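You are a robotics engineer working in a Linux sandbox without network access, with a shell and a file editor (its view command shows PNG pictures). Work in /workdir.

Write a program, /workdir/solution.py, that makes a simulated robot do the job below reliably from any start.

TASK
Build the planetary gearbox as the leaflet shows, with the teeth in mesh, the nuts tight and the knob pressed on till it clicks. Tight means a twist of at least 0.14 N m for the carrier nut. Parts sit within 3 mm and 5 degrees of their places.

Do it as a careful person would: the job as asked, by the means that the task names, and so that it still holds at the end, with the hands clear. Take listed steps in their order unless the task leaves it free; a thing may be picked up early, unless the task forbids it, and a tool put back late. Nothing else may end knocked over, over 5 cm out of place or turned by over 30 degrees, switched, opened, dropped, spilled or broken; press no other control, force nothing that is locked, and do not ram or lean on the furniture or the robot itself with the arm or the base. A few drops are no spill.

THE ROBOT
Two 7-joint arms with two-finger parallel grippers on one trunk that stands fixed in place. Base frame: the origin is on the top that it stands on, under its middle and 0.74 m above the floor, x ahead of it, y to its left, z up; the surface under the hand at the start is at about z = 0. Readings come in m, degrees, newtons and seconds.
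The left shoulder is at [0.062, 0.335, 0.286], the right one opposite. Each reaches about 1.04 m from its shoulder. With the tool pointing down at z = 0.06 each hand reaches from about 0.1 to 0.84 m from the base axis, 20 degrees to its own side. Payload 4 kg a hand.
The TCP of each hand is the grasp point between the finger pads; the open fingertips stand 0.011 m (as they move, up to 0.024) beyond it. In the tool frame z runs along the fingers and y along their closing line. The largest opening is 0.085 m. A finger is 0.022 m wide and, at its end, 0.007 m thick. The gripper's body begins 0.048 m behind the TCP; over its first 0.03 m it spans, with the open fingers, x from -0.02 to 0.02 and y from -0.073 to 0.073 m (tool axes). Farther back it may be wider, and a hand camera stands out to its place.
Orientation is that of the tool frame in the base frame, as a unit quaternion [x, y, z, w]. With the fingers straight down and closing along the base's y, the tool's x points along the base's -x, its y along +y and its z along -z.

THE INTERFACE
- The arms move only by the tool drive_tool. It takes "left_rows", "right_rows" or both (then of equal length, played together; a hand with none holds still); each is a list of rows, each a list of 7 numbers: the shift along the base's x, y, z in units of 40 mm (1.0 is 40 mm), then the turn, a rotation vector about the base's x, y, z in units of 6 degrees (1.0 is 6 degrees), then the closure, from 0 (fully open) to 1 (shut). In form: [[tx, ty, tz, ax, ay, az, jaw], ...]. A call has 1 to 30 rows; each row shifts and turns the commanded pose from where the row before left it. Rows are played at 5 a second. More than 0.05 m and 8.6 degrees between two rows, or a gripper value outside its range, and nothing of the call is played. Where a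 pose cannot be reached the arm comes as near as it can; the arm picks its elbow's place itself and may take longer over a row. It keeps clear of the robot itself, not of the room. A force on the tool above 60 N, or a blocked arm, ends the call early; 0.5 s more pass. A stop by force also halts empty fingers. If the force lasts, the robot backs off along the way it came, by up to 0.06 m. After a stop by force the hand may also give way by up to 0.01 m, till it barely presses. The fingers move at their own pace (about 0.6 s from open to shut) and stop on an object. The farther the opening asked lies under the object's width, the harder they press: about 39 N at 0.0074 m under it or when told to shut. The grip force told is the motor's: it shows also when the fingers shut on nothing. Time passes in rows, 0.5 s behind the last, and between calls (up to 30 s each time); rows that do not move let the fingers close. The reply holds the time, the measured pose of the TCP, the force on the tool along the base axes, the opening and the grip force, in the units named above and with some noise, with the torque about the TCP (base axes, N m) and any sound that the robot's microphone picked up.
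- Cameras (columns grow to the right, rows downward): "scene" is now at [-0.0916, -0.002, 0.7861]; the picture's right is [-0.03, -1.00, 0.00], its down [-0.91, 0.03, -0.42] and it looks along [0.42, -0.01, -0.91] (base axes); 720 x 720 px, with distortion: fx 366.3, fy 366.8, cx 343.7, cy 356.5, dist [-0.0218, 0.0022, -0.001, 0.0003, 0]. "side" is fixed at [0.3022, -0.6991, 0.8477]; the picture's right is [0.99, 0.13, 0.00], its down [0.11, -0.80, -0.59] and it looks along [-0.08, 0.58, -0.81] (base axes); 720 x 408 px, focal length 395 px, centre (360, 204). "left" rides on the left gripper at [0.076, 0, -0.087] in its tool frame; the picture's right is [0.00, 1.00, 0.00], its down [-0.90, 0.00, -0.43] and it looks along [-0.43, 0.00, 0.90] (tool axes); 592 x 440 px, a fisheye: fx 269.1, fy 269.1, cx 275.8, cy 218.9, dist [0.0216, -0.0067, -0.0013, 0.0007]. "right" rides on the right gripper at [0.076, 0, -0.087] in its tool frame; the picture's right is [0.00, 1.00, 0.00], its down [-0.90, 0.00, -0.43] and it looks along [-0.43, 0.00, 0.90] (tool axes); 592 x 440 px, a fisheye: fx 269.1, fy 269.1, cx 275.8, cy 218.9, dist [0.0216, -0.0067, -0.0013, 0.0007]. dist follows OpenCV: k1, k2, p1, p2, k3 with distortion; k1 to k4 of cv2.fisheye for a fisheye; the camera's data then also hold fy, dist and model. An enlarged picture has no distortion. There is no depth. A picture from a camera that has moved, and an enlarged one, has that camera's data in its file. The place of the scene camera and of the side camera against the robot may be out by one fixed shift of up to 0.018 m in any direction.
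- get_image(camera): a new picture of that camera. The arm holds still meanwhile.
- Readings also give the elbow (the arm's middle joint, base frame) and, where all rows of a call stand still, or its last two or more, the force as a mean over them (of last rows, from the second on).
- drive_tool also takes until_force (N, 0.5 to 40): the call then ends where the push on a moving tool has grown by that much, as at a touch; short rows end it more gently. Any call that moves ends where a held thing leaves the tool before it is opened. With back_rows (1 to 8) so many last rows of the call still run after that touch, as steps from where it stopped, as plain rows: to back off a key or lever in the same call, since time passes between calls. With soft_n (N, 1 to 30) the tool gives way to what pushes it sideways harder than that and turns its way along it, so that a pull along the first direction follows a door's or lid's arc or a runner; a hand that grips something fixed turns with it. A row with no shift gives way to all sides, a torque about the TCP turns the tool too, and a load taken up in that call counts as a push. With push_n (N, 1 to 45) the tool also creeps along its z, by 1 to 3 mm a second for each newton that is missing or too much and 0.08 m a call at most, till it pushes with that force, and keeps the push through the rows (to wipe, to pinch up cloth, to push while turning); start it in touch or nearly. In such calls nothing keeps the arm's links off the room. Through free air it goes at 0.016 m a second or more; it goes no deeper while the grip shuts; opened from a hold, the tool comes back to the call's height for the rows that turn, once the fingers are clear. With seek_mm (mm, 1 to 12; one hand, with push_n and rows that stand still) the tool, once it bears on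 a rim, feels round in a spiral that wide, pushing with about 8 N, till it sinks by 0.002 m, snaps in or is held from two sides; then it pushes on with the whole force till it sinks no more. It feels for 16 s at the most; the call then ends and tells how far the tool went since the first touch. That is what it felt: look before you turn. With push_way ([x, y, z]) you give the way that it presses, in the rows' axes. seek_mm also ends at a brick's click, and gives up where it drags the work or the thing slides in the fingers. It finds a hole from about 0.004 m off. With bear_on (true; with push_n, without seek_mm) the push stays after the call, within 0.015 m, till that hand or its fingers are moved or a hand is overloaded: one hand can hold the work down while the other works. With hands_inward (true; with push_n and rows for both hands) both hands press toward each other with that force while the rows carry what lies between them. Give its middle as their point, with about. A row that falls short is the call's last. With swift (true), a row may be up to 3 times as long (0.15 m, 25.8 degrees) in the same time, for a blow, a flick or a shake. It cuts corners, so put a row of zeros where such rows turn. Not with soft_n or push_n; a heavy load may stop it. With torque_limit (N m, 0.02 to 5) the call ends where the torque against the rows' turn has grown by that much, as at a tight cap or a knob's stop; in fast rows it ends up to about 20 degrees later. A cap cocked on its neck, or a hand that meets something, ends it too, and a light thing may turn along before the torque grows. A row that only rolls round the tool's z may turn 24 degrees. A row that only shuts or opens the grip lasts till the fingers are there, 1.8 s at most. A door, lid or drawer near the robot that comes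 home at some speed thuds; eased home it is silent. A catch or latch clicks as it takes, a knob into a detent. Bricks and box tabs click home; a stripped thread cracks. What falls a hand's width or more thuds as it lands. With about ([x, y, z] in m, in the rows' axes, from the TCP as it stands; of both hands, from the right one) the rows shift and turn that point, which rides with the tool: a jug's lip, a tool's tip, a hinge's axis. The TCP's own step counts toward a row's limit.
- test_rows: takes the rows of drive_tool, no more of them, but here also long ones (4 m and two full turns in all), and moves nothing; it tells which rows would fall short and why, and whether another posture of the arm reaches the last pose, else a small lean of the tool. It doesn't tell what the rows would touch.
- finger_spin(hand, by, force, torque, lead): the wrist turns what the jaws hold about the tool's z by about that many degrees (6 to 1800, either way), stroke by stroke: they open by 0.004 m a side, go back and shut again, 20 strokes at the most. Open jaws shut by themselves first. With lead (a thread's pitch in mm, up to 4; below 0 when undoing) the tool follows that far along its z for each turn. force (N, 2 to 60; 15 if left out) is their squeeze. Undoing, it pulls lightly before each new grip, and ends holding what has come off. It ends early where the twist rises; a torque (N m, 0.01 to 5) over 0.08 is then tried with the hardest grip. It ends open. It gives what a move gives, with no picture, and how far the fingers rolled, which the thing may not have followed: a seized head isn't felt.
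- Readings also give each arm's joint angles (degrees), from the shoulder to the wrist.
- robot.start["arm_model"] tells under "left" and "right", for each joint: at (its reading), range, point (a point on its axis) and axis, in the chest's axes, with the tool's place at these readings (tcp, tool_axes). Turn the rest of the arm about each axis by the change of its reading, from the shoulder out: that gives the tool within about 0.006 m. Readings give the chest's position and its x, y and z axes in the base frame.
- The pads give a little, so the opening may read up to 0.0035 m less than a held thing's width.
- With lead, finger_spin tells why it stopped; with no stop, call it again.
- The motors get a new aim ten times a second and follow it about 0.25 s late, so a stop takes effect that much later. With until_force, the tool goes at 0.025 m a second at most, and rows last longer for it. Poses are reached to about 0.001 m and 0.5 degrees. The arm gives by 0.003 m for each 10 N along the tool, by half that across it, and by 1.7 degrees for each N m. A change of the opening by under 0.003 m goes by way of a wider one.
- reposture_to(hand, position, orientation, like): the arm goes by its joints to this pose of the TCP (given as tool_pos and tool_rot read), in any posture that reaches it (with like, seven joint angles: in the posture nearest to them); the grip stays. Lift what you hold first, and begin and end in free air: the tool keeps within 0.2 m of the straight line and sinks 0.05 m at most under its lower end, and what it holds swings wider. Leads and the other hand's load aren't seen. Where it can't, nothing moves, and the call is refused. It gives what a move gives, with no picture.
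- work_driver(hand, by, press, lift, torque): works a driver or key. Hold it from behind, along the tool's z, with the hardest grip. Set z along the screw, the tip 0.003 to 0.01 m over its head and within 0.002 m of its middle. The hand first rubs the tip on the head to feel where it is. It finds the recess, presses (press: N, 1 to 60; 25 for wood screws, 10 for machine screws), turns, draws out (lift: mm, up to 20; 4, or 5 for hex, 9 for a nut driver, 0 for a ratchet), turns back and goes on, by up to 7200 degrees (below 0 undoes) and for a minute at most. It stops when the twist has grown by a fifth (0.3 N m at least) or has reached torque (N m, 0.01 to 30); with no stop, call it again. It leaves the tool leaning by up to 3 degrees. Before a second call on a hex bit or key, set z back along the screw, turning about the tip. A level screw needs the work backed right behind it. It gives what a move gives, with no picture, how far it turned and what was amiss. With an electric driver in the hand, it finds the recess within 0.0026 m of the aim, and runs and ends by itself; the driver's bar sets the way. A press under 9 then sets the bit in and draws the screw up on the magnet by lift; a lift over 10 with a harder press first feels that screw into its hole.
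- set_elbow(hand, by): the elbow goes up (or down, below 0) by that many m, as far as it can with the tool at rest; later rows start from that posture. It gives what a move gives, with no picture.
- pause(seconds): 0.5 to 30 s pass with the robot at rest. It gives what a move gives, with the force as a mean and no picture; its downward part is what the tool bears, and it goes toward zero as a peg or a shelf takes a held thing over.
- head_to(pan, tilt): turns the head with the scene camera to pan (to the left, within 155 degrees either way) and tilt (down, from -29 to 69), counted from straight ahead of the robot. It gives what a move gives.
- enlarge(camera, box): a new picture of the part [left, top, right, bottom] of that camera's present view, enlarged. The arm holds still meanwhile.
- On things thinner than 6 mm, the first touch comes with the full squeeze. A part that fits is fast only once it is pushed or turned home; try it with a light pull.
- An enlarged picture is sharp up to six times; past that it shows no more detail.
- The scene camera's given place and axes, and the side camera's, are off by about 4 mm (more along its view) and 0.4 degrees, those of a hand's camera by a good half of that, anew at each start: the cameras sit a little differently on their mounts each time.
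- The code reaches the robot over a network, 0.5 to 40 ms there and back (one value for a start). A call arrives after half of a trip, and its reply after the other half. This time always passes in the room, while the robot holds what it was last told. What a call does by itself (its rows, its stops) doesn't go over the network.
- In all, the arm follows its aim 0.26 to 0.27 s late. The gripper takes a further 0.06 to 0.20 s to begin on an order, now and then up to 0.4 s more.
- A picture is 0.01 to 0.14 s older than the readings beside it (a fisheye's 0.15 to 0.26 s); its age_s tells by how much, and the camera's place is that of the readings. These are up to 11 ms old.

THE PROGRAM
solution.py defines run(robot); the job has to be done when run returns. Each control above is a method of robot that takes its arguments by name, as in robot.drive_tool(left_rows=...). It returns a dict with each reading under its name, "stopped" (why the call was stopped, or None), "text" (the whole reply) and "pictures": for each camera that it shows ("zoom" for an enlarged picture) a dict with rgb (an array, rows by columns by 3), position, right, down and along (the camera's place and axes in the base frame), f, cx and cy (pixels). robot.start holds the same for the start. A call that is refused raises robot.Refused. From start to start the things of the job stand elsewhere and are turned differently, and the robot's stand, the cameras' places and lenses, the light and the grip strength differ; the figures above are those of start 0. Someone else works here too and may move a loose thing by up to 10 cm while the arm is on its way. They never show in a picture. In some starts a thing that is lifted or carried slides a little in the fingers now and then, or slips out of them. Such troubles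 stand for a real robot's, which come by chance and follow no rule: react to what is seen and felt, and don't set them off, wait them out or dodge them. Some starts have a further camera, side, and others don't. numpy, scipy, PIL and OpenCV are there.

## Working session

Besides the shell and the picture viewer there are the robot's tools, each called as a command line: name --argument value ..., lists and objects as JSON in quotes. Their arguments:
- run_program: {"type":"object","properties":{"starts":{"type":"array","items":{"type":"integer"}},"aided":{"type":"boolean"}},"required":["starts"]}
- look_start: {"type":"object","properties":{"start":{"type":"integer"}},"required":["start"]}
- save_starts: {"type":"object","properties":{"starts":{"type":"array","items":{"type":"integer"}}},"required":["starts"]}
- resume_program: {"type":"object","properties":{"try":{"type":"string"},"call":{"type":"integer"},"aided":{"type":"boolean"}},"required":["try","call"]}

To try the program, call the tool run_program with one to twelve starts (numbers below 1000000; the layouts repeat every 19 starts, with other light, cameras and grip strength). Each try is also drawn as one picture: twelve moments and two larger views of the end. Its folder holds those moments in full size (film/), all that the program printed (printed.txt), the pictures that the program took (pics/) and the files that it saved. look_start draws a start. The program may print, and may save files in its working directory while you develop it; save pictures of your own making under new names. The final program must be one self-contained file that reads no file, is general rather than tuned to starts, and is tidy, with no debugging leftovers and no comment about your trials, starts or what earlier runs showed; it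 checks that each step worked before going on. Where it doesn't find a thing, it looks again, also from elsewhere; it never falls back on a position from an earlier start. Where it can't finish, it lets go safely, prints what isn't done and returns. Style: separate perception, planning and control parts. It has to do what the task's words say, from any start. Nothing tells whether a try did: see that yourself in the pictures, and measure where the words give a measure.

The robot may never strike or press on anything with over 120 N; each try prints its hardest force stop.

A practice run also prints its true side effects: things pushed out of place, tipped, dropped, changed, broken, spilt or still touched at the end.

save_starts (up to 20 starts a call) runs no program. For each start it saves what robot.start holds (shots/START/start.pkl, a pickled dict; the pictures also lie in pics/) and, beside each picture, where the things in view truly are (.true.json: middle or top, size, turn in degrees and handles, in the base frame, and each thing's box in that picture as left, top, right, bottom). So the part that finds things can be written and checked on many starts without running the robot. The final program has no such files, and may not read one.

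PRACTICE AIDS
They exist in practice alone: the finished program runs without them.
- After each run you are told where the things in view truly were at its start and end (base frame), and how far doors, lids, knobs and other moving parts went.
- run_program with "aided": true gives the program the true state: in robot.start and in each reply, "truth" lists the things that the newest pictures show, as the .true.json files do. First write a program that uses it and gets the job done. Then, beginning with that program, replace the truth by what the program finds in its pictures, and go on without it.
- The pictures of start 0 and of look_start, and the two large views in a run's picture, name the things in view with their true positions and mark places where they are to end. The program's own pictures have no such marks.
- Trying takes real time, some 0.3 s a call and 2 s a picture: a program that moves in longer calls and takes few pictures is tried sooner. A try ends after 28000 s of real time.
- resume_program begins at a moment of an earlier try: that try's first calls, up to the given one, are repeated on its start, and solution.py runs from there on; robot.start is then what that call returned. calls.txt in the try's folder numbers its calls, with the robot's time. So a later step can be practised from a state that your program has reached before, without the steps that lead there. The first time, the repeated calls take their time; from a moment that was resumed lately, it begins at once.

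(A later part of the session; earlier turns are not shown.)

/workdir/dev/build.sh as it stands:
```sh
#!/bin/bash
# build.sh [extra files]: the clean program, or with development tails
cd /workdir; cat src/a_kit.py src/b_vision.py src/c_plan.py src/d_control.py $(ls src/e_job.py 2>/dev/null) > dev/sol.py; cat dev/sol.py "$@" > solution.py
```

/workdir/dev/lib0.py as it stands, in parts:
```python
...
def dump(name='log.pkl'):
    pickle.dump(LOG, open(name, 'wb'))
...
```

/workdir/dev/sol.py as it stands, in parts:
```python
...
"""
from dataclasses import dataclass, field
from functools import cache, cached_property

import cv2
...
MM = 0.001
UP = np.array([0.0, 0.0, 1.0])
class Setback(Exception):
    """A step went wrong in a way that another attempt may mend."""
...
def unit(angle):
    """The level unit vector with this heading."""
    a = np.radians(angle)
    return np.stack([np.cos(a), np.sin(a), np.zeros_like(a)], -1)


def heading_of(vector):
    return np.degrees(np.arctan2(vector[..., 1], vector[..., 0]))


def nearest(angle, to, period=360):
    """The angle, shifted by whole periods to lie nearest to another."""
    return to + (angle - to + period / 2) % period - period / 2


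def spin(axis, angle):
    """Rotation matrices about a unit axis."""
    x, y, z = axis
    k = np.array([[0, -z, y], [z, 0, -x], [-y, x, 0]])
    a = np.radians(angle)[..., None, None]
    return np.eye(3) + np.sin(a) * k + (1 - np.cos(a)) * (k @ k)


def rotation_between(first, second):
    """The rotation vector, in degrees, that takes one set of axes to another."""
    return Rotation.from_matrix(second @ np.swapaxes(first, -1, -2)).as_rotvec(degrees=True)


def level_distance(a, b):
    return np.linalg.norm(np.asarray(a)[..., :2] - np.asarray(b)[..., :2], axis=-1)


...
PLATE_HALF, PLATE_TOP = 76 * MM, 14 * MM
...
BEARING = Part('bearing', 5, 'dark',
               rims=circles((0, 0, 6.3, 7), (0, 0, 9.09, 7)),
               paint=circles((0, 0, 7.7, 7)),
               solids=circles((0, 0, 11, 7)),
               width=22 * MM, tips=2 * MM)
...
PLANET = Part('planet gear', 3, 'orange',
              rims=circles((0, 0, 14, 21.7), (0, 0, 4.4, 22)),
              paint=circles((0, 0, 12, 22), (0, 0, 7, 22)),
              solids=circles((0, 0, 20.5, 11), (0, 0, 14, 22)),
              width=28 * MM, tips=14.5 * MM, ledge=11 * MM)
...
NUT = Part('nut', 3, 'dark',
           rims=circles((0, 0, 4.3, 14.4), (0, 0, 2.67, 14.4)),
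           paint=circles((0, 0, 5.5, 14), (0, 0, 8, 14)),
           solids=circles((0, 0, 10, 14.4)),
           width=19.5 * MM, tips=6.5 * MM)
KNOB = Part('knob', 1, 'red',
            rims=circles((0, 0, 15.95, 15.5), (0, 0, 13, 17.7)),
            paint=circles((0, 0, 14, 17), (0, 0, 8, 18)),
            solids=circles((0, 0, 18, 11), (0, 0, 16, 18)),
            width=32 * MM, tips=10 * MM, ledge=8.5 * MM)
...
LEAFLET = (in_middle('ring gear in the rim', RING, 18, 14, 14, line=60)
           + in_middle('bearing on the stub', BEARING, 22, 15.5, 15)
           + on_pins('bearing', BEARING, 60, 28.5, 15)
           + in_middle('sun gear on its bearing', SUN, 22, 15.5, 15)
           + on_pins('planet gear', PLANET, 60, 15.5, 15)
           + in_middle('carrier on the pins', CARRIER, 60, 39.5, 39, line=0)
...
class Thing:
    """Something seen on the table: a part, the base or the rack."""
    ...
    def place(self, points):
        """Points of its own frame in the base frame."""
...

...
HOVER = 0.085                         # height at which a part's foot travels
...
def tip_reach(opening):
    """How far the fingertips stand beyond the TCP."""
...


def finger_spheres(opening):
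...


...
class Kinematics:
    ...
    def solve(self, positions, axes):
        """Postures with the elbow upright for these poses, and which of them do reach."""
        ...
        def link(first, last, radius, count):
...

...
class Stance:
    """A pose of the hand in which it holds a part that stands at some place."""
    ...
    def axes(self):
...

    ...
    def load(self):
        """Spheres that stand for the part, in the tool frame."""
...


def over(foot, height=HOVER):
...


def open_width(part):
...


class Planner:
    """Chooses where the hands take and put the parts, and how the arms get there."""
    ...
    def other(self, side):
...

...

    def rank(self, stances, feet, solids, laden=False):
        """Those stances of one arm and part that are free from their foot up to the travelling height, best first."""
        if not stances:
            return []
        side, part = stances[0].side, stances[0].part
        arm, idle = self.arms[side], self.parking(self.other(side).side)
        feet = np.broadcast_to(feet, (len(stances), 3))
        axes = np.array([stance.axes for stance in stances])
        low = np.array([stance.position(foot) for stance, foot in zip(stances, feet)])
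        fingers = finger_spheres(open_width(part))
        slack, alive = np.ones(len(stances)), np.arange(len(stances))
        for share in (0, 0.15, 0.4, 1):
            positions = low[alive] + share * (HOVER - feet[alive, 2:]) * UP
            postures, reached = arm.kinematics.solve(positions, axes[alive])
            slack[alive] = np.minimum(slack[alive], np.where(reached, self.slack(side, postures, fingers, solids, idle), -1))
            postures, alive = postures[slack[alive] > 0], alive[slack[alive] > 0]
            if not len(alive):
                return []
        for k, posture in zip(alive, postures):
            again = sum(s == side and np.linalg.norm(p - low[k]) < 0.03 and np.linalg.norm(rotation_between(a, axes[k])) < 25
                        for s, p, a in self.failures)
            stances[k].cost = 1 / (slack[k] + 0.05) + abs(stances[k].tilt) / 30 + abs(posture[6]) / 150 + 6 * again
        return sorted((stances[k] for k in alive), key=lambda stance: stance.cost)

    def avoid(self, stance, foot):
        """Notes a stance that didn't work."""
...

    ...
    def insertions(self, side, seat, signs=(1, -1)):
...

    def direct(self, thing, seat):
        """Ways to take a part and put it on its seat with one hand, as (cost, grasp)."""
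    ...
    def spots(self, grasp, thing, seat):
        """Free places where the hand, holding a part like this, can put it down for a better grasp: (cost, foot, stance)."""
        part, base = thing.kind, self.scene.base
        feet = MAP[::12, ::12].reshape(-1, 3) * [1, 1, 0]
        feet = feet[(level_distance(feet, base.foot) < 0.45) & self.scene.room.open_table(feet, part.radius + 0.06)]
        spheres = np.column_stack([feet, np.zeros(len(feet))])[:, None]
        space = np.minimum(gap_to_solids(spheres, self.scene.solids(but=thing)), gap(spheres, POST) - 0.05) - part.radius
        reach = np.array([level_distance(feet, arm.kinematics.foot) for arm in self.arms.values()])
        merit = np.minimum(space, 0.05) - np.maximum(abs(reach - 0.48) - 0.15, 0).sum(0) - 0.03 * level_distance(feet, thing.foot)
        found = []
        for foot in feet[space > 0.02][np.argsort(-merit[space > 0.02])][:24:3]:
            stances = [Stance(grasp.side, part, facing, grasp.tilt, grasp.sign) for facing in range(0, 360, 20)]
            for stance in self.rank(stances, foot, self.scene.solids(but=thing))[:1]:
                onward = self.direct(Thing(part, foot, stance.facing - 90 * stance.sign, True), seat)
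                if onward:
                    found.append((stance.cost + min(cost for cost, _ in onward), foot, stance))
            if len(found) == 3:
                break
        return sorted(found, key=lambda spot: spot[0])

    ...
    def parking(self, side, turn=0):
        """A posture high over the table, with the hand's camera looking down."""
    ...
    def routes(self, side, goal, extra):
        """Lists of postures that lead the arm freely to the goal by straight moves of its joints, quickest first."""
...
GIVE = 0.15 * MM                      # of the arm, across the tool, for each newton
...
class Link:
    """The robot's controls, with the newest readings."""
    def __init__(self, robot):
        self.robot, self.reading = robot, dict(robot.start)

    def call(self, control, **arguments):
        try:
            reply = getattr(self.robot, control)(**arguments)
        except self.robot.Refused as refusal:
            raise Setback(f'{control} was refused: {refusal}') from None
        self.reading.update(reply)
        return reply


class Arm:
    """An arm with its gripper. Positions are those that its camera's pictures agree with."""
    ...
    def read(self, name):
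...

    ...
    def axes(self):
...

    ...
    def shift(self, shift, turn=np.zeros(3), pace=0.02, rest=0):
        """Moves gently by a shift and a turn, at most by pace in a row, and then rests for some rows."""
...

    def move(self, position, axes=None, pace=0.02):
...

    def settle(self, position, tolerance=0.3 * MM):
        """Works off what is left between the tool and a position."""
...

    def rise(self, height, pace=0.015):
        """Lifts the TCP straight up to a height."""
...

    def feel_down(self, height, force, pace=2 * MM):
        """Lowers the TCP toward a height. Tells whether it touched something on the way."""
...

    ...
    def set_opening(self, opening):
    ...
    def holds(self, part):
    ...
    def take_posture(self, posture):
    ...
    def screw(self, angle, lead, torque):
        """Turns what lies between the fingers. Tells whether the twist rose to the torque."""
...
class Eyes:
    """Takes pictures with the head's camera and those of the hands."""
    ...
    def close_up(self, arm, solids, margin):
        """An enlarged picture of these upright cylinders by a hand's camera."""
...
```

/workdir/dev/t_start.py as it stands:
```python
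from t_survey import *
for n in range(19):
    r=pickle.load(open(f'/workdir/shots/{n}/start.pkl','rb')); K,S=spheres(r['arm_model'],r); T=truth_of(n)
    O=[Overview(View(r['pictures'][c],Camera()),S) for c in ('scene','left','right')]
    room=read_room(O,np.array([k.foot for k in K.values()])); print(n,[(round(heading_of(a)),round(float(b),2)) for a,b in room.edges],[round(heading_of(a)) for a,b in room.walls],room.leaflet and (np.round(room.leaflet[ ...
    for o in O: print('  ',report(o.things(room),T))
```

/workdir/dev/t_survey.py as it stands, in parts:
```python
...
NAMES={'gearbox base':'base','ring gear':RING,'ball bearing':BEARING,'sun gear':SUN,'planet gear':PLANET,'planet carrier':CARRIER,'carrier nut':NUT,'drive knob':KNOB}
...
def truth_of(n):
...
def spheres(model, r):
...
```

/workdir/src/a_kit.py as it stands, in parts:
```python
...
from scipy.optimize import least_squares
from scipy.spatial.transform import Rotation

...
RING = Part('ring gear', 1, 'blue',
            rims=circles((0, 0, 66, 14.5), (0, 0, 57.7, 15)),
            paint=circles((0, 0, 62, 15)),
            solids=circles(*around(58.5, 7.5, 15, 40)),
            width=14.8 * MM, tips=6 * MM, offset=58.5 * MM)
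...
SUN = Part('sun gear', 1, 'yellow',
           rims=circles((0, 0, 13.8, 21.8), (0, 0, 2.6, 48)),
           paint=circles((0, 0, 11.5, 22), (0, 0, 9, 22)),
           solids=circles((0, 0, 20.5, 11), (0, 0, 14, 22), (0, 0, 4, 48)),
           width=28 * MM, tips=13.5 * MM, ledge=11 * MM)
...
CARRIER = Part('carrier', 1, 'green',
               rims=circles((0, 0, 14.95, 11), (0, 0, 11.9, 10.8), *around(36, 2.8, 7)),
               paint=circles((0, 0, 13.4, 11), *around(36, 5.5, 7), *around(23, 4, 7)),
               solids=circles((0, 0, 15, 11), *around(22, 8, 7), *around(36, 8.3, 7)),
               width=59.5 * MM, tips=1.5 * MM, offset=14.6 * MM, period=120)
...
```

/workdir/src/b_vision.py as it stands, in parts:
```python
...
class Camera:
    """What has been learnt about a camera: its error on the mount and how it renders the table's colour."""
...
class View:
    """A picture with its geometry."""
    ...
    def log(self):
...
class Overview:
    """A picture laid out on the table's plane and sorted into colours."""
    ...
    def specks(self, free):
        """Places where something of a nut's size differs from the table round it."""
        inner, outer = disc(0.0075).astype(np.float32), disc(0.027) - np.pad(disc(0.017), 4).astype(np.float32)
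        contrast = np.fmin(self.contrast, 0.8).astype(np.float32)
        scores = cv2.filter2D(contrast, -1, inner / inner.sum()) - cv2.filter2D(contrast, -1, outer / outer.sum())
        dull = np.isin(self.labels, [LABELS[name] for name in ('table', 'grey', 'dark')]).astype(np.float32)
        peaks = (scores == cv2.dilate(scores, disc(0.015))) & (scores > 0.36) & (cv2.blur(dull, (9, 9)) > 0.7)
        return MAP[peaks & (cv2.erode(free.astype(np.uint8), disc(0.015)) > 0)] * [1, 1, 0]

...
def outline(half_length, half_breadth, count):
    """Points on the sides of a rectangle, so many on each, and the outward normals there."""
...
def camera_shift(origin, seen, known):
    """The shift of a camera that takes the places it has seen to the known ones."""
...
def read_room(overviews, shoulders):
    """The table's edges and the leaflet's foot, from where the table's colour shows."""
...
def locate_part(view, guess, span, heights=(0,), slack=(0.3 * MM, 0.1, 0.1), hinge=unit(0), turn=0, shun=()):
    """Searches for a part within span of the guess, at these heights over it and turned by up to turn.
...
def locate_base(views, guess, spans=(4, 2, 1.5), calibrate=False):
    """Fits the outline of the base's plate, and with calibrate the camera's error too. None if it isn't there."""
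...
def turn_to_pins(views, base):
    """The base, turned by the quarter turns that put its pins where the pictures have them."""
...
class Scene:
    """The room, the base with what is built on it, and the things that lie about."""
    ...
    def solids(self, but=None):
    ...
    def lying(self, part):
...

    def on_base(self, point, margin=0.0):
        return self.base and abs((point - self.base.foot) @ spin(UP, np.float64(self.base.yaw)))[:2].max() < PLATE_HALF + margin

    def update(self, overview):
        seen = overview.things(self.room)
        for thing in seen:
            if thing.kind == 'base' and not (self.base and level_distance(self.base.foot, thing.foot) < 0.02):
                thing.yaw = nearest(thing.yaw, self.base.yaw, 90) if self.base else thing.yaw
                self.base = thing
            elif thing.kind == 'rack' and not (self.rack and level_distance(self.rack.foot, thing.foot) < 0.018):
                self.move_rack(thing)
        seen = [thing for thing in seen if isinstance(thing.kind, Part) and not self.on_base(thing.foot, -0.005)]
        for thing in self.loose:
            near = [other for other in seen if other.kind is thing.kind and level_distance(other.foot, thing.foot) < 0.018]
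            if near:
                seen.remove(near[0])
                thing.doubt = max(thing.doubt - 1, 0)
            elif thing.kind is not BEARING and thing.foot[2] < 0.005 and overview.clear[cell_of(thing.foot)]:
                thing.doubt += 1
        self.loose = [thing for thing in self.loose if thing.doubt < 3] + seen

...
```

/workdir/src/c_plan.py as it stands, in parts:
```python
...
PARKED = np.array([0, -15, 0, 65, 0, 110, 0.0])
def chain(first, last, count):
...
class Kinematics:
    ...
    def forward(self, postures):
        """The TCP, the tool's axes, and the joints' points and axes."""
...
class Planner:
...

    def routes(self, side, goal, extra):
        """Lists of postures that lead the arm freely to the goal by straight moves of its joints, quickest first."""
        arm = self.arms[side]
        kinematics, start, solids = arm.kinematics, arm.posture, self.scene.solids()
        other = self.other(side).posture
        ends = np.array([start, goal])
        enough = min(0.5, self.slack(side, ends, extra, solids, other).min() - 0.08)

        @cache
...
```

```bash
cd /workdir; python3 - <<'E'
p='/workdir/src/b_vision.py'; s=open(p).read()
s=s.replace("""        scores = cv2.filter2D(contrast, -1, inner / inner.sum()) - cv2.filter2D(contrast, -1, outer / outer.sum())
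""","""        round_about = cv2.filter2D(contrast, -1, outer / outer.sum())
        scores = cv2.filter2D(contrast, -1, inner / inner.sum()) - round_about
""")
s=s.replace("& (scores > 0.36) & (cv2.blur(dull, (9, 9)) > 0.7)","& (scores > 0.36) & (round_about < 0.3)\n        peaks &= cv2.blur(dull, (9, 9)) > 0.7")
s=s.replace("""        seen = [thing for thing in seen if isinstance(thing.kind, Part) and not self.on_base(thing.foot, -0.005)]
""","""        fixtures = np.vstack([thing.solids() for thing in (self.base, self.rack) if thing] + [np.zeros((0, 4))])
        seen = [thing for thing in seen if isinstance(thing.kind, Part)
                and (level_distance(fixtures, thing.foot) > fixtures[:, 2] + 0.004).all()]
""")
a=s.index("    def on_base("); b=s.index("    def update(")
s=s[:a]+s[b:]
open(p,'w').write(s)
E
cat > src/e_job.py <<'E'


# ======================================================================
# Control: the job
# ======================================================================

SQUEEZE, LOOSEN = 16 * MM, 5 * MM     # openings under and over a part's width
THREAD_PITCH, NUT_TORQUES = 0.8, (0.25, 0.3)
ATTEMPTS = 8
# Offsets from the aim at which a part that stands on a rim is tried again.
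SEARCH = [radius * MM * unit(np.float64(angle + 30 * k)) for k, radius in enumerate((0.7, 1.4, 2.2)) for angle in range(0, 360, 60)]


class Job:
    """Works through the leaflet, checking each step."""

    def __init__(self, robot):
        self.link = Link(robot)
        self.arms = {side: Arm(self.link, side) for side in ('left', 'right')}
        self.eyes = Eyes(self.link, self.arms)
        self.scene = Scene()
        self.planner = Planner(self.arms, self.scene)
        self.grasp = None             # how a hand holds a part just now

    def run(self):
        try:
            self.retry(self.survey)
            for seat in LEAFLET:
                self.retry(self.build, seat)
        except Setback as setback:
            print(f'Giving up: {setback}. Not done:', ', '.join(seat.name for seat in LEAFLET[len(self.scene.built):]))
        self.withdraw()

    def retry(self, step, *arguments):
        for attempt in range(1, ATTEMPTS + 1):
            try:
                return step(*arguments)
            except Setback as setback:
                if attempt == ATTEMPTS:
                    raise
                print(f'Trying again: {setback}')

    def withdraw(self):
        """Puts down what is held and takes both hands clear."""
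        for step in ([self.put_down] if self.grasp else []) + [partial(self.park, arm) for arm in self.arms.values()]:
            try:
                self.retry(step)
            except Setback as setback:
                print(f'Could not withdraw: {setback}')

    # ---------------------------------------------------------------- getting about

    def travel(self, arm, goal):
        """Takes an arm to a posture, with what it holds."""
        extra = finger_spheres(arm.width)
        if self.grasp and self.grasp.side == arm.side:
            extra = np.vstack([extra, self.grasp.load()])
        self.clear_table(arm)
        trouble = Setback(f'the {arm.side} arm has no free way')
        for route in islice(self.planner.routes(arm.side, goal, extra), 6):
            start = arm.posture
            try:
                for posture in route:
                    arm.take_posture(posture)
                return
            except Setback as setback:
                trouble = setback
                if abs(arm.posture - start).max() > 3:
                    break
        raise trouble

    def clear_table(self, arm):
        """Lifts a hand that is still down among the parts."""
        held = self.grasp and self.grasp.side == arm.side
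        lowest = arm.position + arm.axes @ (self.grasp.hold if held else [0, 0, tip_reach(arm.width)])
        if lowest[2] < HOVER - 0.006:
            arm.rise(arm.position[2] + HOVER - lowest[2])

    def hover(self, stance, foot, height=HOVER):
        """Brings a hand in a stance over a place."""
        arm = self.arms[stance.side]
        self.park(self.planner.other(arm.side))
        postures, reached = arm.kinematics.solve(stance.position(over(foot, height))[None], stance.axes[None])
        try:
            if not reached[0]:
                raise Setback(f'the {arm.side} arm does not reach')
            self.travel(arm, postures[0])
        except Setback:
            self.planner.avoid(stance, foot)
            raise

    def park(self, arm):
        if not arm.parked:
            self.travel(arm, self.planner.parking(arm.side))
            arm.parked = True

    # ---------------------------------------------------------------- finding things

    def survey(self):
        """Reads the room, and finds the kit with both hands' cameras high over the table."""
        feet = np.array([arm.kinematics.foot for arm in self.arms.values()])
        first = [self.eyes.overview('scene')]
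        self.scene.room = read_room(first, feet)
        for arm in self.arms.values():
            self.park(arm)
        overviews = [self.eyes.overview(name) for name in (*self.arms, 'scene')]
        self.scene.room = read_room(first + overviews, feet)
        for overview in overviews[:2]:
            self.scene.update(overview)
        known = [thing for thing in (self.scene.base, self.scene.rack, *self.scene.loose) if thing]
        head = overviews[2]
        head.view.camera.shift += camera_shift(head.view.origin, head.things(self.scene.room), known)
        self.scene.update(self.eyes.overview('scene'))
        if not (self.scene.base and self.scene.rack):
            self.search(lambda: self.scene.base and self.scene.rack)
        if not self.scene.base:
            raise Setback('the base is nowhere to be seen')

    def search(self, found):
        """Looks at the table from other places, till found() holds."""
        for turn in (0, 45, -45, 100, -100):
            for arm in self.arms.values():
                self.park(self.planner.other(arm.side))
                self.travel(arm, self.planner.parking(arm.side, turn))
                arm.parked = turn == 0
                for name in (arm.side, 'scene'):
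                    self.scene.update(self.eyes.overview(name))
                if found():
                    return

    def candidates(self, part):
        """The likeliest places of a part, after a new look at the table."""
        def sure():
            return [thing for thing in self.scene.lying(part) if thing.doubt == 0]

        self.scene.update(self.eyes.overview('scene'))
        if not sure():
            self.search(sure)
        things = self.scene.lying(part)
        if not things:
            raise Setback(f'no {part.name} is to be seen')
        return [thing for thing in things if thing.doubt == min(other.doubt for other in things)]

    def base_view(self, arm):
        corners = self.scene.base.place(outline(PLATE_HALF, PLATE_HALF, 3)[0])
        return self.eyes.close_up(arm, np.column_stack([corners[:, :2], np.zeros(12), np.full(12, PLATE_TOP)]), 0.012)

    def lose_base(self, arm):
        self.scene.base.exact = False
        for name in (arm.side, 'scene'):
            self.scene.update(self.eyes.overview(name))
        raise Setback('the base is not where it was')

    def measure_base(self, arm):
        """Measures the base from where the hand hovers over it."""
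        view, base = self.base_view(arm), self.scene.base
        found = base.exact and locate_base([view], base) or locate_base([view], base, (12, 6, 3, 1.5))
        if not found:
            self.lose_base(arm)
        self.scene.base = found

    def calibrate(self, arm):
        """Learns how a hand's camera sits, from pictures of the base from three sides."""
        base, views = self.scene.base, []
        heading = heading_of(base.foot - arm.kinematics.foot)
        for swing in (-100, 0, 100):
            stances = [Stance(arm.side, NUT, heading + swing + extra, 0, 1) for extra in range(-40, 41, 10)]
            free = self.planner.rank(stances, over(base.foot), np.zeros((0, 4)))
            if free:
                self.hover(min(free, key=lambda s: s.cost + abs(s.facing - heading - swing) / 40), base.foot)
                views.append(self.base_view(arm))
        rough = views and locate_base(views[:1], base, (12, 6, 3))
        found = rough and locate_base(views, rough, (8, 4, 2, 1.5), calibrate=True)
        if not found:
            self.lose_base(arm)
        self.scene.base = found if self.scene.built else turn_to_pins(views, found)
        self.eyes.cameras[arm.side].calibrated = True

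    # ---------------------------------------------------------------- fetching

    def fetch(self, seat):
        """Gets a part for a seat into a hand that can put it there."""
        for _ in range(3):
            thing, grasp, awkward = self.planner.fetch(self.candidates(seat.part), seat)
            arm = self.arms[grasp.side]
            if not self.eyes.cameras[arm.side].calibrated:
                self.calibrate(arm)
            self.take(arm, thing, grasp)
            if not awkward:
                return
            self.put_down(seat)
        raise Setback(f'the {seat.part.name} stays awkward to take')

    def examine(self, arm, thing):
        """Measures a part that the hand hovers over."""
        span = 0.014 if thing.kind is BEARING else 0.022
        view = self.eyes.close_up(arm, thing.solids(), span + 0.004)
        found = locate_part(view, thing, span, turn=8 if thing.kind.period else 0)
        if not found:
            thing.doubt += 2
            self.scene.update(self.eyes.overview(arm.side))
            raise Setback(f'the {thing.kind.name} is not where it was')
        thing.foot, thing.yaw, thing.exact, thing.doubt = over(found.foot, thing.foot[2]), found.yaw, True, 0

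    def take(self, arm, thing, grasp):
        part = thing.kind
        arm.set_opening(open_width(part))
        self.hover(grasp, thing.foot, max(HOVER, thing.foot[2] + 0.05))
        self.examine(arm, thing)
        if part.period:
            grasp.facing = nearest(thing.yaw + 90 * grasp.sign, grasp.facing, part.period)
        if not self.planner.rank([grasp], thing.foot, self.scene.solids(but=thing)):
            raise Setback(f'the {part.name} needs another grasp')
        position = grasp.position(thing.foot)
        try:
            arm.move(position + 0.05 * UP, grasp.axes)
            arm.settle(position + 0.05 * UP, 0.5 * MM)
            if arm.feel_down(position[2], 8, pace=4 * MM):
                thing.doubt += 1
                raise Setback(f'the fingers met something beside the {part.name}')
            arm.settle(position, 0.4 * MM)
            arm.set_opening(part.width - SQUEEZE)
            if not arm.holds(part):
                raise Setback(f'the fingers did not close on the {part.name}')
        except Setback:
            self.planner.avoid(grasp, thing.foot)
            arm.set_opening(open_width(part))
            self.clear_table(arm)
            raise
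        self.scene.loose.remove(thing)
        self.grasp, self.origin = grasp, thing.foot
        with self.holding():
            arm.rise(position[2] + 0.015, pace=5 * MM)
            self.clear_table(arm)

    @contextmanager
    def holding(self):
        """Watches for the loss of the held part."""
        arm, part = self.arms[self.grasp.side], self.grasp.part
        try:
            yield
        finally:
            if self.grasp and not arm.holds(part):
                self.grasp = None
                raise Setback(f'the {part.name} slipped out of the fingers')

    def let_go(self, arm):
        part, self.grasp = self.grasp.part, None
        arm.set_opening(max(part.width, arm.width) + LOOSEN)

    def put_down(self, seat=None):
        """Sets the held part on a free place, from where it can be taken for a seat."""
        grasp, arm = self.grasp, self.arms[self.grasp.side]
        spots = self.planner.spots(grasp, Thing(grasp.part, arm.position), seat)
        if not spots:
            raise Setback(f'there is no room to put the {grasp.part.name} down')
        _, foot, stance = spots[0]
        with self.holding():
            self.hover(stance, foot)
            position = stance.position(foot)
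            arm.move(position + 0.02 * UP)
            arm.feel_down(position[2] - 0.006, 3, pace=1.5 * MM)
        self.let_go(arm)
        self.scene.loose.append(Thing(grasp.part, foot, stance.facing - 90 * stance.sign, True))
        arm.set_opening(open_width(grasp.part))
        self.clear_table(arm)

    # ---------------------------------------------------------------- fitting

    def build(self, seat):
        """Brings a part to its seat and makes sure that it sits there."""
        if not self.grasp:
            self.fetch(seat)
        arm = self.arms[self.grasp.side]
        stances = self.planner.insertions(arm.side, seat, (self.grasp.sign,)) if self.grasp.tilt == 0 else []
        if not stances:
            self.put_down(seat)
            raise Setback(f'the {seat.part.name} needs another grasp')
        stance = min(stances, key=lambda s: s.cost + np.linalg.norm(rotation_between(arm.axes, s.axes)) / 300)
        with self.holding():
            self.hover(stance, seat.foot(self.scene.base, seat.release))
        with self.holding():
            hold = self.align(arm, seat, stance)
            self.insert(arm, seat, hold)
            if seat.part is KNOB:
                self.press_home(arm, seat, hold)
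        self.let_go(arm)
        if seat.part is NUT:
            self.tighten(arm, seat, stance)
        self.clear_table(arm)
        self.verify(arm, seat, stance)
        self.scene.built.append(seat)

    def align(self, arm, seat, stance):
        """Brings the held part just over its seat. Gives the way from the TCP to its foot."""
        part = seat.part
        self.measure_base(arm)
        expected = Thing(part, arm.position + arm.axes @ stance.hold, heading_of(arm.axes[:, 0]) - 90 * stance.sign, True)
        view = self.eyes.close_up(arm, expected.solids(), 0.008)
        held = locate_part(view, expected, 0.005, hinge=arm.axes[:, 1], slack=(0.3 * MM, 0.5, 0.3), turn=2 if part.period else 0)
        if not held:
            self.put_down(seat)
            raise Setback(f'the {part.name} sits askew in the fingers')
        twist = nearest(self.scene.base.yaw - held.yaw, 0, part.period) if part.period else 0
        hold = spin(UP, np.float64(twist)) @ (held.foot - arm.position)
        position = seat.foot(self.scene.base, seat.entry + 5 * MM) - hold
        arm.move(position, spin(UP, np.float64(twist)) @ arm.aim_axes)
        arm.settle(position)
        return hold

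    def insert(self, arm, seat, hold):
        """Lowers the held part onto its seat, feeling for the way where it is stopped."""
        bottom = seat.release - hold[2]
        offset, twist = np.zeros(3), 0
        for attempt in range(len(SEARCH)):
            if not arm.feel_down(bottom, 4) or arm.position[2] < bottom + 1.5 * MM:
                return
            free, stopped_at = arm.force(), arm.position[2]
            arm.shift(-2 * MM * UP)
            push = arm.force() - free
            arm.shift(np.clip(push * GIVE, -MM, MM) * [1, 1, 0])
            if arm.position[2] < stopped_at - 1.2 * MM:
                continue
            arm.shift(4 * MM * UP)
            if seat.part is PLANET and stopped_at + hold[2] < 0.031:
                turn = (7 if twist <= 0 else -7) - twist / 2
                arm.shift(np.zeros(3), turn * UP)
                twist += turn
            elif np.linalg.norm(push[:2]) < 1.5:
                arm.shift(SEARCH[attempt] - offset)
                offset = SEARCH[attempt]
        self.clear_table(arm)
        raise Setback(f'the {seat.part.name} does not go onto its seat')

    def press_home(self, arm, seat, hold):
        """Presses the knob down till it clicks."""
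        for force in (10, 20, 35):
            if self.link.clicks:
                return
            arm.feel_down(seat.height - hold[2] - 0.012, force, pace=1.5 * MM)

    def tighten(self, arm, seat, stance):
        """Runs the nut down its thread and tightens it."""
        arm.settle(stance.position(seat.foot(self.scene.base, seat.release - 0.5 * MM)))
        if not any(arm.screw(900, THREAD_PITCH, NUT_TORQUES[0]) for _ in range(4)):
            raise Setback('the nut does not come tight')
        arm.screw(90, THREAD_PITCH, NUT_TORQUES[1])
        arm.set_opening(NUT.width + 2 * LOOSEN)

    def verify(self, arm, seat, stance):
        """Makes sure by a picture that the part sits where it belongs."""
        if seat.part is NUT:
            self.hover(stance, seat.foot(self.scene.base, seat.release))
        self.measure_base(arm)
        expected = Thing(seat.part, seat.foot(self.scene.base, seat.height), self.scene.base.yaw, True)
        view = self.eyes.close_up(arm, expected.solids(), 0.02)
        found = locate_part(view, expected, 0.003)
        if not found or level_distance(found.foot, expected.foot) > 1.2 * MM:
            raise Setback(f'the {seat.name} does not sit right')


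def run(robot):
    Job(robot).run()
E
python3 - <<'E'
p='/workdir/src/a_kit.py'; s=open(p).read()
s=s.replace("from dataclasses import dataclass, field\nfrom functools import cache, cached_property\n","from contextlib import contextmanager\nfrom dataclasses import dataclass, field\nfrom functools import cache, cached_property, partial\nfrom itertools import islice\n")
open(p,'w').write(s)
p='/workdir/src/d_control.py'; s=open(p).read()
s=s.replace("""        self.robot, self.reading = robot, dict(robot.start)
""","""        self.robot, self.reading = robot, dict(robot.start)
        self.clicks = 0
""").replace("""        self.reading.update(reply)
""","""        self.reading.update(reply)
        self.clicks += any(line.startswith('heard') and ('snap' in line or 'click' in line) for line in reply['text'].splitlines())
""")
open(p,'w').write(s)
p='/workdir/src/e_job.py'; s=open(p).read()
s=s.replace("""            hold = self.align(arm, seat, stance)
""","""            hold = self.align(arm, seat, stance)
            self.link.clicks = 0
""")
open(p,'w').write(s)
p='/workdir/src/c_plan.py'; s=open(p).read()
s=s.replace("""                onward = self.direct(Thing(part, foot, stance.facing - 90 * stance.sign, True), seat)
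""","""                onward = self.direct(Thing(part, foot, stance.facing - 90 * stance.sign, True), seat) if seat else [(0, None)]
""")
s=s.replace("def rank(self, stances, feet, solids, laden=False):","def rank(self, stances, feet, solids):")
open(p,'w').write(s)
E
dev/build.sh; grep -rn "heard" runs/017_start0/printed.txt | head -3; cd dev; python3 t_survey.py
```

```text
9:   LOWER to 82.75538862448418 -> 86.4 ['heard: snap']
10:down right t 817.2 p [265.3 -54.4  86.4] err [0. 0. 0.] [0. 0. 0.] w 0.0321 22.8 F [-0.4 -0.5  1.3] T [-0.01  0.02 -0.02] ): the force on the tool changed ['heard: snap']
4 [(0, 0.74), (-180, 0.093), (90, 0.528), (-90, 0.71)] 2 (array([ 0.526, -0.13 ,  0.   ]), np.float64(-0.0), np.float64(0.21))
    ring 13 sun  15 plan 13 plan 13 plan 14 carr 22/-0 knob 14 base 12/0 rack 15/0 nut 13 nut 14
    ring 1 sun  4 plan 1 plan 1 plan 1 carr 13/-0 base 1/0 rack 2/0
    ring 5 sun  5 plan 8 plan 7 plan 8 carr 14/-0 knob 6 base 5/0 rack 4/0 nut 5 nut 3
3.878462553024292
5 [(0, 0.745), (-180, 0.072), (90, 0.838), (-90, 0.41)] 2 (array([0.536, 0.214, 0.   ]), np.float64(-1.8), np.float64(0.208))
    ring 13 sun  11 plan 16 plan 15 carr 4/-0 knob 13 base 13/0 rack 9/0 nut 10 nut 11 nut 10
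    ring 2 sun  3 plan 1 plan 1 plan 0 carr 8/-0 knob 1 base 1/0 rack 2/0 nut 6 nut 2 nut 4
    sun  4 carr 6/0 base 7/0 rack 6/0 nut 5 nut 4 nut 5
3.571971893310547
9 [(1, 0.644), (-179, 0.19), (91, 0.623), (-89, 0.629)] 2 (array([0.428, 0.022, 0.   ]), np.float64(-1.7), np.float64(0.205))
    ring 12 sun  12 plan 11 plan 11 carr 20/-0 knob 13 base 12/0 rack 14/-0 nut 15 nut 14 nut 13
    ring 3 sun  3 plan 3 plan 2 plan 2 carr 4/1 knob 3 base 5/1 rack 5/0 nut 5 nut 5
    ring 3 sun  2 plan 5 plan 3 carr 10/0 knob 1 base 3/0 nut 3
4.005351305007935
```

```bash
cd /workdir/dev; cat > t_plan.py <<'E'
from t_survey import *
class FA:
    def __init__(s, side, K, q): s.side, s.kinematics, s.posture, s.parked = side, K, np.array(q), False
def world(n):
    r=pickle.load(open(f'/workdir/shots/{n}/start.pkl','rb')); K,S=spheres(r['arm_model'],r); T=truth_of(n)
    sc=Scene(); sc.room=read_room([Overview(View(r['pictures'][c],Camera()),S) for c in ('scene','left','right')],np.array([k.foot for k in K.values()]))
    for t in T:
        k=NAMES[t['name']]; f=np.array([*t['centre'][:2],t['foot_top_z'][0]])
        if k=='base': sc.base=Thing(k,f,t['yaw']+90,True)
        else: sc.loose.append(Thing(k,f,t['yaw']+90))
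    b=sc.lying(BEARING); sc.rack=Thing('rack',np.mean([x.foot for x in b],0)*[1,1,0],b[0].yaw-90)
    arms={s:FA(s,K[s],r[s+'_joint angles']) for s in K}
    return sc,arms,Planner(arms,sc)
def dry(n, verbose=True):
    sc,arms,pl=world(n); tot=[0]; out=[]
    def travel(arm,goal,extra):
        r=next(pl.routes(arm.side,goal,extra),None)
        if r is None: out.append('NOROUTE'); arm.posture=goal; return
        if len(r)>1: out.append(f'v{len(r)-1}')
        for q in r: tot[0]+=.7+abs(q-arm.posture).max()/20; arm.posture=q
        arm.parked=False
    def park(arm):
        if not arm.parked: travel(arm,pl.parking(arm.side),finger_spheres(.085)); arm.parked=True
    def hover(st,foot,load):
        arm=arms[st.side]; park(pl.other(st.side)); q,ok=arm.kinematics.solve(st.position(over(foot))[None],st.axes[None]); assert ok[0]
        e=finger_spheres(st.part.width); travel(arm,q[0],np.vstack([e,st.load()]) if load else e)
    for a in arms.values(): park(a)
    t=time.time()
    for seat in LEAFLET:
        for k in range(3):
            try: thing,g,awk=pl.fetch(sc.lying(seat.part),seat)
            except Setback as e: out.append(f'FAIL {seat.name} {[np.round(t.foot[:2],2) for t in sc.lying(seat.part)]}'); g=None; break
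            out.append(f"| {seat.part.name[:3]} {g.side[0]}{g.cost:.0f}"+(f" t{g.tilt} @{thing.foot[0]:.2f},{thing.foot[1]:.2f}" if awk else '')); hover(g,thing.foot,False); sc.loose.remove(thing)
            if not awk: break
            c,foot,st=pl.spots(g,thing,seat)[0]; hover(st,foot,True); sc.loose.append(Thing(seat.part,foot,st.facing-90*st.sign,True)); out.append(f'->{foot[0]:.2f},{foot[1]:.2f}')
        if g is None: continue
        st=pl.insertions(g.side,seat,(g.sign,))[0]
        if st.cost>3: out.append(f'i{st.cost:.0f}')
        hover(st,seat.foot(sc.base,0),True); sc.built.append(seat)
    print(n,' '.join(out),f'travel {tot[0]:.0f}s cpu {time.time()-t:.0f}s',flush=True)
if __name__=='__main__':
    for n in map(int,sys.argv[1:]): dry(n)
E
export OMP_NUM_THREADS=1 OPENBLAS_NUM_THREADS=1; (python3 t_plan.py 0 1 2 3 4 5 6 7 8 > /tmp/a.txt 2>&1 &  python3 t_plan.py 9 10 11 12 13 14 15 16 17 18 > /tmp/b.txt 2>&1; wait); cat /tmp/a.txt /tmp/b.txt
```

```text
0 | rin r1 v1 | bea l1 v1 | bea l1 | bea l1 | bea l1 | sun l1 | pla r1 v1 | pla r1 | pla r3 t-30 @0.10,0.02 ->0.31,0.11 | pla r1 | car r1 v1 | nut r1 | nut r1 | nut r1 | bea l1 v1 | kno r2 travel 156s cpu 6s
1 | rin r1 v1 | bea r1 | bea r1 | bea r1 | bea r2 | sun r1 | pla l1 v1 | pla l1 t0 @0.42,0.31 ->0.40,-0.13 | pla r1 | pla l1 t-15 @0.20,0.54 v1 v1 ->0.40,-0.19 | pla l1 | car l1 | nut l1 | nut l1 | nut r1 v1 | bea l1 v1 v1 | kno r3 t-30 @0.09,0.06 v1 ->0.34,-0.07 | kno r1 travel 172s cpu 11s
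2 | rin r1 v1 | bea l1 v1 | bea l1 | bea l1 | bea l1 | sun l1 | pla l1 | pla l1 | pla l1 v1 v1 | car r2 t-15 @0.34,-0.35 v1 v1 ->0.34,0.20 | car r1 | nut r1 | nut r2 t-30 @0.19,-0.46 v1 ->0.37,0.08 | nut r1 | nut l2 t-15 @0.12,-0.02 v1 ->0.37,-0.19 | nut l1 | bea l1 | kno l2 travel 159s cpu 11s
3 | rin r2 v1 | bea r1 | bea r1 | bea r1 | bea r1 | sun l1 v1 | pla l1 | pla l1 | pla l1 t-15 @0.18,0.56 v1 ->0.40,-0.19 | pla l1 | car l1 | nut l1 | nut l1 | nut l2 | bea l1 | kno r1 v1 travel 138s cpu 7s
4 | rin r1 | bea l1 v1 | bea l1 | bea l1 | bea l1 t15 @0.28,-0.40 ->0.43,-0.13 | bea l1 | sun l1 | pla l1 | pla l1 | pla r2 t-30 @0.18,0.31 v1 ->0.31,0.11 | pla r1 | car r1 | nut r2 | nut r1 t-15 @0.27,-0.48 ->0.43,0.02 | nut r1 | nut l7 t55 @0.13,-0.32 v1 v1 ->0.43,-0.10 | nut l1 | bea l1 t15 @0.28,-0.36 ->0.43,-0.16 | bea l1 | kno r1 v1 travel 184s cpu 10s
5 | rin r1 v1 | bea r1 | bea r1 | bea r1 | bea r1 | sun r1 | pla l1 v1 | pla l1 | pla l3 t-30 @0.08,0.44 v1 ->0.34,-0.16 | pla l1 | car l1 | nut l1 | nut l1 | nut l1 | bea l1 | kno l1 travel 132s cpu 6s
6 | rin r1 v1 | bea r1 | bea r2 | bea r3 | bea l3 | sun l1 | pla l1 | pla l1 | pla l1 | car l1 | nut l2 | nut r1 v1 | nut l4 t-15 @-0.10,0.07 NOROUTE NOROUTE ->0.46,0.14 | nut r1 | bea l2 t-15 @0.10,-0.07 ->0.25,-0.04 | bea l1 | kno l1 v1 v1 travel 150s cpu 9s
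7 | rin r1 t15 @0.23,0.43 v1 ->0.40,-0.19 | rin r1 | bea r1 | bea r1 | bea r1 | bea r1 | sun l2 v1 | pla l1 | pla l1 t0 @0.46,0.40 v1 ->0.40,-0.16 | pla r1 v1 | pla l1 t-15 @0.12,0.56 v1 v1 v1 ->0.37,-0.19 | pla l1 | car l1 | nut l1 | nut r1 | nut r1 | bea r2 | kno r1 travel 164s cpu 13s
8 | rin r1 v1 | bea r1 | bea r2 | bea l1 v1 | bea l1 | sun l2 t-15 @0.25,0.44 ->0.37,0.14 | sun l1 | pla l1 | pla l1 | pla r2 v1 | car r2 | nut r1 | nut r1 v1 v1 | nut l1 v1 | bea l1 | kno l1 travel 158s cpu 7s
9 | rin r1 v1 | bea l1 v1 | bea l1 | bea l1 | bea l2 | sun l1 | pla l2 | pla l2 t-30 @0.09,0.21 ->0.31,-0.10 | pla l1 | pla l3 t-30 @0.16,0.37 v1 ->0.31,-0.10 | pla l1 | car r2 v1 | nut r1 | nut l1 v1 | nut l1 | bea l3 | kno l1 travel 163s cpu 7s
10 | rin r1 t15 @0.26,0.43 v1 v1 ->0.43,-0.28 | rin r1 | bea r1 | bea r1 | bea r1 | bea r2 | sun l1 v1 | pla l1 | pla l1 | pla r1 v1 | car r1 | nut r1 | nut r1 | nut r2 | bea l1 v1 v1 | kno l2 travel 142s cpu 12s
11 | rin r2 t15 @0.23,0.45 v1 v1 ->0.49,-0.16 | rin r1 | bea r1 | bea r1 | bea r1 | bea r1 | sun r4 | pla l1 v1 | pla l1 | pla l1 | car l1 | nut l1 | nut l1 | nut r3 v1 | bea r1 | kno r1 travel 138s cpu 9s
12 | rin r1 v1 | bea r1 | bea r1 | bea r1 | bea r2 | sun r1 | pla r1 | pla l1 t0 @0.38,0.41 v1 ->0.40,0.20 | pla r1 v1 | pla r2 t15 @0.23,0.42 ->0.40,0.20 | pla r1 | car l1 v1 v1 | nut l1 | nut l2 | nut l2 | bea l1 | kno l1 travel 144s cpu 8s
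13 | rin r1 v1 | bea r1 | bea r2 | bea l1 v1 v1 | bea l1 | sun r1 t15 @0.28,0.43 v1 ->0.37,0.14 | sun r1 | pla r1 | pla l2 t-30 @0.17,0.38 v1 v1 ->0.37,-0.10 | pla l1 | pla r3 t-30 @0.12,0.25 v1 v1 ->0.37,-0.10 | pla r1 | car r2 | nut r1 | nut r1 | nut l3 v1 | bea l1 | kno l1 travel 184s cpu 10s
14 | rin r1 v1 | bea l1 v1 | bea l1 | bea l1 | bea l1 | sun l2 | pla l1 | pla l1 | pla l2 | car l2 | nut r1 v1 | nut r2 | nut l3 t-30 @0.17,-0.34 v1 ->0.37,-0.01 | nut l1 | bea l1 t15 @0.24,-0.38 ->0.37,-0.19 | bea l1 | kno l1 travel 161s cpu 6s
15 | rin r1 v1 | bea r1 | bea r1 | bea r1 | bea r1 | sun l1 v1 | pla l1 | pla l1 t0 @0.50,0.53 v1 ->0.46,-0.10 | pla r1 | pla l1 v1 | car l2 | nut l1 | nut l1 | nut l1 | bea l1 | kno l1 travel 151s cpu 8s
16 | rin r1 v1 v1 | bea l1 v1 | bea l1 | bea l1 | bea l2 | sun r1 v1 v1 | pla r1 | pla r1 | pla r2 | car r1 | nut l1 v1 v1 | nut l1 | nut r2 t-30 @0.18,-0.40 v1 v1 ->0.31,0.05 | nut r1 | bea l2 v1 v1 | kno l1 travel 162s cpu 6s
17 | rin r1 v1 | bea r1 | bea r2 | bea l1 v1 | bea l1 | sun l1 | pla l1 | pla l1 | pla r4 v1 | car r1 | nut r1 | nut r1 | nut r3 t-30 @0.59,-0.22 v1 v1 ->0.40,-0.13 | nut r1 | bea l2 v1 | kno l2 t-30 @0.17,-0.28 ->0.40,-0.07 | kno l1 travel 157s cpu 8s
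18 | rin r1 v1 | bea l1 v1 | bea l1 | bea l1 | bea l1 | sun l1 | pla l1 | pla l1 | pla l2 t-30 @0.18,0.33 ->0.37,0.11 | pla l1 | car l1 | nut l1 | nut l1 | nut r2 | bea l2 v1 | kno r1 travel 150s cpu 7s
```

```bash
cd /workdir; python3 - <<'E'
p='/workdir/src/c_plan.py'; s=open(p).read()
a=s.index("    def routes(")
s=s[:a]+'''    def waypoints(self, kinematics, start, goal):
        """Postures that a way may lead through; the first two are its ends."""
        tcp, tool, _, _ = kinematics.forward(np.array([start, goal]))
        nodes = [start, goal, (start + goal) / 2]
        for rise in (0.04, 0.12, 0.25):
            postures, reached = kinematics.solve(tcp + rise * UP, tool)
            nodes += list(postures[reached])
        for lift, elbow, wrist in ((10, 120, 50), (25, 95, 60), (0, 105, 75), (15, 75, 90), (40, 60, 80),
                                   (-8, 135, 53), (-20, 115, 85), PARKED[[1, 3, 5]]):
            nodes += [np.array([node[0], lift, 0, elbow, 0, wrist, node[6]]) for node in nodes[:3]]
        return np.array(nodes)

    def routes(self, side, goal, extra):
        """Lists of postures that lead the arm freely to the goal by straight moves of its joints, quickest first."""
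        kinematics, solids, other = self.arms[side].kinematics, self.scene.solids(), self.other(side).posture
        nodes = self.waypoints(kinematics, self.arms[side].posture, goal)
        slack = self.slack(side, nodes, extra, solids, other)
        enough = min(0.5, slack[:2].min() - 0.1)
        nodes = nodes[slack >= enough]

        @cache
        def free(first, last):
            postures = chain(nodes[first], nodes[last], 4 + int(abs(nodes[last] - nodes[first]).max() / 4))
            tcp = kinematics.forward(postures)[0]
            line = chain(tcp[0], tcp[-1], 20)
            if np.linalg.norm(tcp[:, None] - line, axis=-1).min(1).max() > 0.15 or tcp[:, 2].min() < line[:, 2].min() - 0.04:
                return False
            return self.slack(side, postures, extra, solids, other).min() >= enough

        costs = 30 + abs(nodes[:, None] - nodes).max(-1)
        while (before := dijkstra(costs, indices=1, return_predecessors=True)[1])[0] >= 0:
            path = [0]
            while path[-1] != 1:
                path.append(int(before[path[-1]]))
            legs = list(zip(path, path[1:]))
            blocked = next((leg for leg in legs if not free(*leg)), None)
            if not blocked:
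                yield nodes[path[1:]]
            first, last = blocked or legs[0]
            costs[first, last] = costs[last, first] = 0
'''
open(p,'w').write(s)
p='/workdir/src/a_kit.py'; s=open(p).read()
s=s.replace("from scipy.spatial.transform","from scipy.sparse.csgraph import dijkstra\nfrom scipy.spatial.transform")
open(p,'w').write(s)
E
dev/build.sh; cd dev; export OMP_NUM_THREADS=1; python3 t_plan.py 6 7
cat > t_fine.py <<'E'
from t_survey import *
r=pickle.load(open('/workdir/shots/0/start.pkl','rb')); K,S=spheres(r['arm_model'],r)
cam=Camera(); Overview(View(r['pictures']['right'],cam),S)
L=pickle.load(open('/workdir/runs/005_start0/log.pkl','rb'))
print([(p['tag'],p['side'][0]) for p in L])
V=[View(p,cam) for p in L if p['tag']=='base']; t=time.time()
g=Thing('base',np.array([.270,-.055,0]),2.)
ro=locate_base(V[:1],g,(12,6,3)); print(ro.foot,ro.yaw)
b=locate_base(V,ro,(8,4,2,1.5),True); print(b.foot,b.yaw,cam.error*1000,time.time()-t, np.load('/tmp/x.npy')[5:])
b.yaw+=90; b=turn_to_pins(V[:3],b); print('pins',b.yaw)
for v in V: x=locate_base([v],b); print(np.round((x.foot-b.foot)*1000,2),round(x.yaw-b.yaw,2))
G={'ring':(RING,.18984,.18085,0),'sun':(SUN,.3587,-.2237,0),'nut':(NUT,.41125,-.14405,0),'knob':(KNOB,.362,-.35205,0),'carrier':(CARRIER,.4923,-.4352,0),'bearing':(BEARING,.22462,-.17239,.012),'planet':(PLANET,.319,.274,0)}
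for p in L:
    if p['tag'] in G and p['side']=='right':
        k,*f=G[p['tag']]; f=np.array(f); t=time.time()
        x=locate_part(View(p,cam),Thing(k,f+[.007,-.006,0],-87. if k is CARRIER else 0.),.014 if k is BEARING else .022,turn=8 if k.period else 0)
        print(p['tag'],x and (np.round((x.foot-f)*1000,2),round(x.yaw,1)),round(time.time()-t,2))
pickle.dump(cam,open('/tmp/cam0.pkl','wb'))
E
python3 t_fine.py
```

```text
6 | rin r1 v1 | bea r1 | bea r2 | bea r3 | bea l3 | sun l1 | pla l1 | pla l1 | pla l1 | car l1 | nut l2 | nut r1 v1 | nut l4 t-15 @-0.10,0.07 v2 v2 ->0.25,-0.04 | nut l1 | bea l6 | kno l1 v1 v1 travel 160s cpu 10s
7 | rin r1 t15 @0.23,0.43 v1 ->0.40,-0.19 | rin r1 | bea r1 | bea r1 | bea r1 | bea r1 | sun l2 v1 | pla l1 | pla l1 t0 @0.46,0.40 v1 ->0.40,-0.16 | pla r1 v1 | pla l1 t-15 @0.12,0.56 v1 v1 v1 ->0.37,-0.19 | pla l1 | car l1 | nut l1 | nut r1 | nut r1 | bea r2 | kno r1 travel 164s cpu 14s
[('base', 'r'), ('pins', 'r'), ('base', 'r'), ('pins', 'r'), ('base', 'r'), ('pins', 'r'), ('base', 'r'), ('pins', 'r'), ('base', 'r'), ('pins', 'r'), ('base', 'r'), ('pins', 'r'), ('base', 'r'), ('pins', 'r'), ('base', 'r'), ('pins', 'r'), ('ring', 'r'), ('ring', 'r'), ('ring', 'r'), ('planet', 'r'), ('planet', 'r'), ('planet', 'r'), ('sun', 'r'), ('sun', 'r'), ('sun', 'r'), ('nut', 'r'), ('nut', 'r'), ('nut', 'r'), ('knob', 'r'), ('knob', 'r'), ('knob', 'r'), ('carrier', 'r'), ('carrier', 'r'), ('carrier', 'r'), ('bearing', 'r'), ('bearing', 'r'), ('bearing', 'r'), ('fingers', 'r')]
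[ 0.26209614 -0.04975891  0.        ] -1.1550701272016743
[ 0.26391202 -0.05085752  0.        ] -1.1358844134341515 [ 1.49542631  0.16930106 -1.3947856  -1.47518451  1.98723627  2.47267191] 0.6870958805084229 [ 0.00185401  0.00020665 -0.00075582 -0.00023102  0.00036876  0.00458281]
pins 358.86411558656584
[0.04 0.08 0.  ] -0.02
[ 0.19 -0.12  0.  ] 0.21
[ 0.12 -0.55  0.  ] -0.01
[-0.06 -0.02  0.  ] -0.04
[0.06 0.21 0.  ] 0.1
[-0.13 -0.03  0.  ] -0.02
[-0.02  0.41  0.  ] 0.06
[ 0.14 -0.1   0.  ] 0.01
ring (array([-0.37, -0.29,  0.37]), np.float64(-0.0)) 0.19
ring (array([ 0.12, -0.1 ,  0.18]), np.float64(0.0)) 0.16
ring (array([-1.15,  0.07,  0.  ]), np.float64(-0.0)) 0.18
planet (array([-0.71, -0.29, -0.04]), np.float64(0.0)) 0.22
planet (array([0.21, 0.21, 0.12]), np.float64(0.0)) 0.19
planet (array([-0.38,  0.17,  0.02]), np.float64(0.0)) 0.23
sun (array([-0.71, -0.06, -0.08]), np.float64(0.0)) 0.18
sun (array([ 0.09, -0.48, -0.05]), np.float64(0.0)) 0.18
sun (array([-0.68,  1.17, -0.09]), np.float64(0.0)) 0.2
nut (array([-0.69, -0.06,  0.02]), np.float64(0.0)) 0.1
nut (array([ 0.01, -0.42,  0.05]), np.float64(0.0)) 0.09
nut (array([-0.51,  0.69,  0.03]), np.float64(-0.0)) 0.09
knob (array([-0.37,  0.4 ,  0.04]), np.float64(-0.0)) 0.18
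knob (array([-0.26, -0.38,  0.13]), np.float64(0.0)) 0.19
knob (array([-0.1 ,  0.89,  0.03]), np.float64(0.0)) 0.17
carrier (array([ 0.05, -0.16,  0.34]), np.float64(-90.7)) 0.23
carrier (array([-0.24, -0.  ,  0.2 ]), np.float64(-90.9)) 0.25
carrier None 0.25
bearing (array([-0.52, -0.26,  0.15]), np.float64(0.0)) 0.09
bearing (array([ 0.09, -0.37,  0.14]), np.float64(-0.0)) 0.09
bearing (array([-0.03,  0.6 ,  0.15]), np.float64(0.0)) 0.09
```

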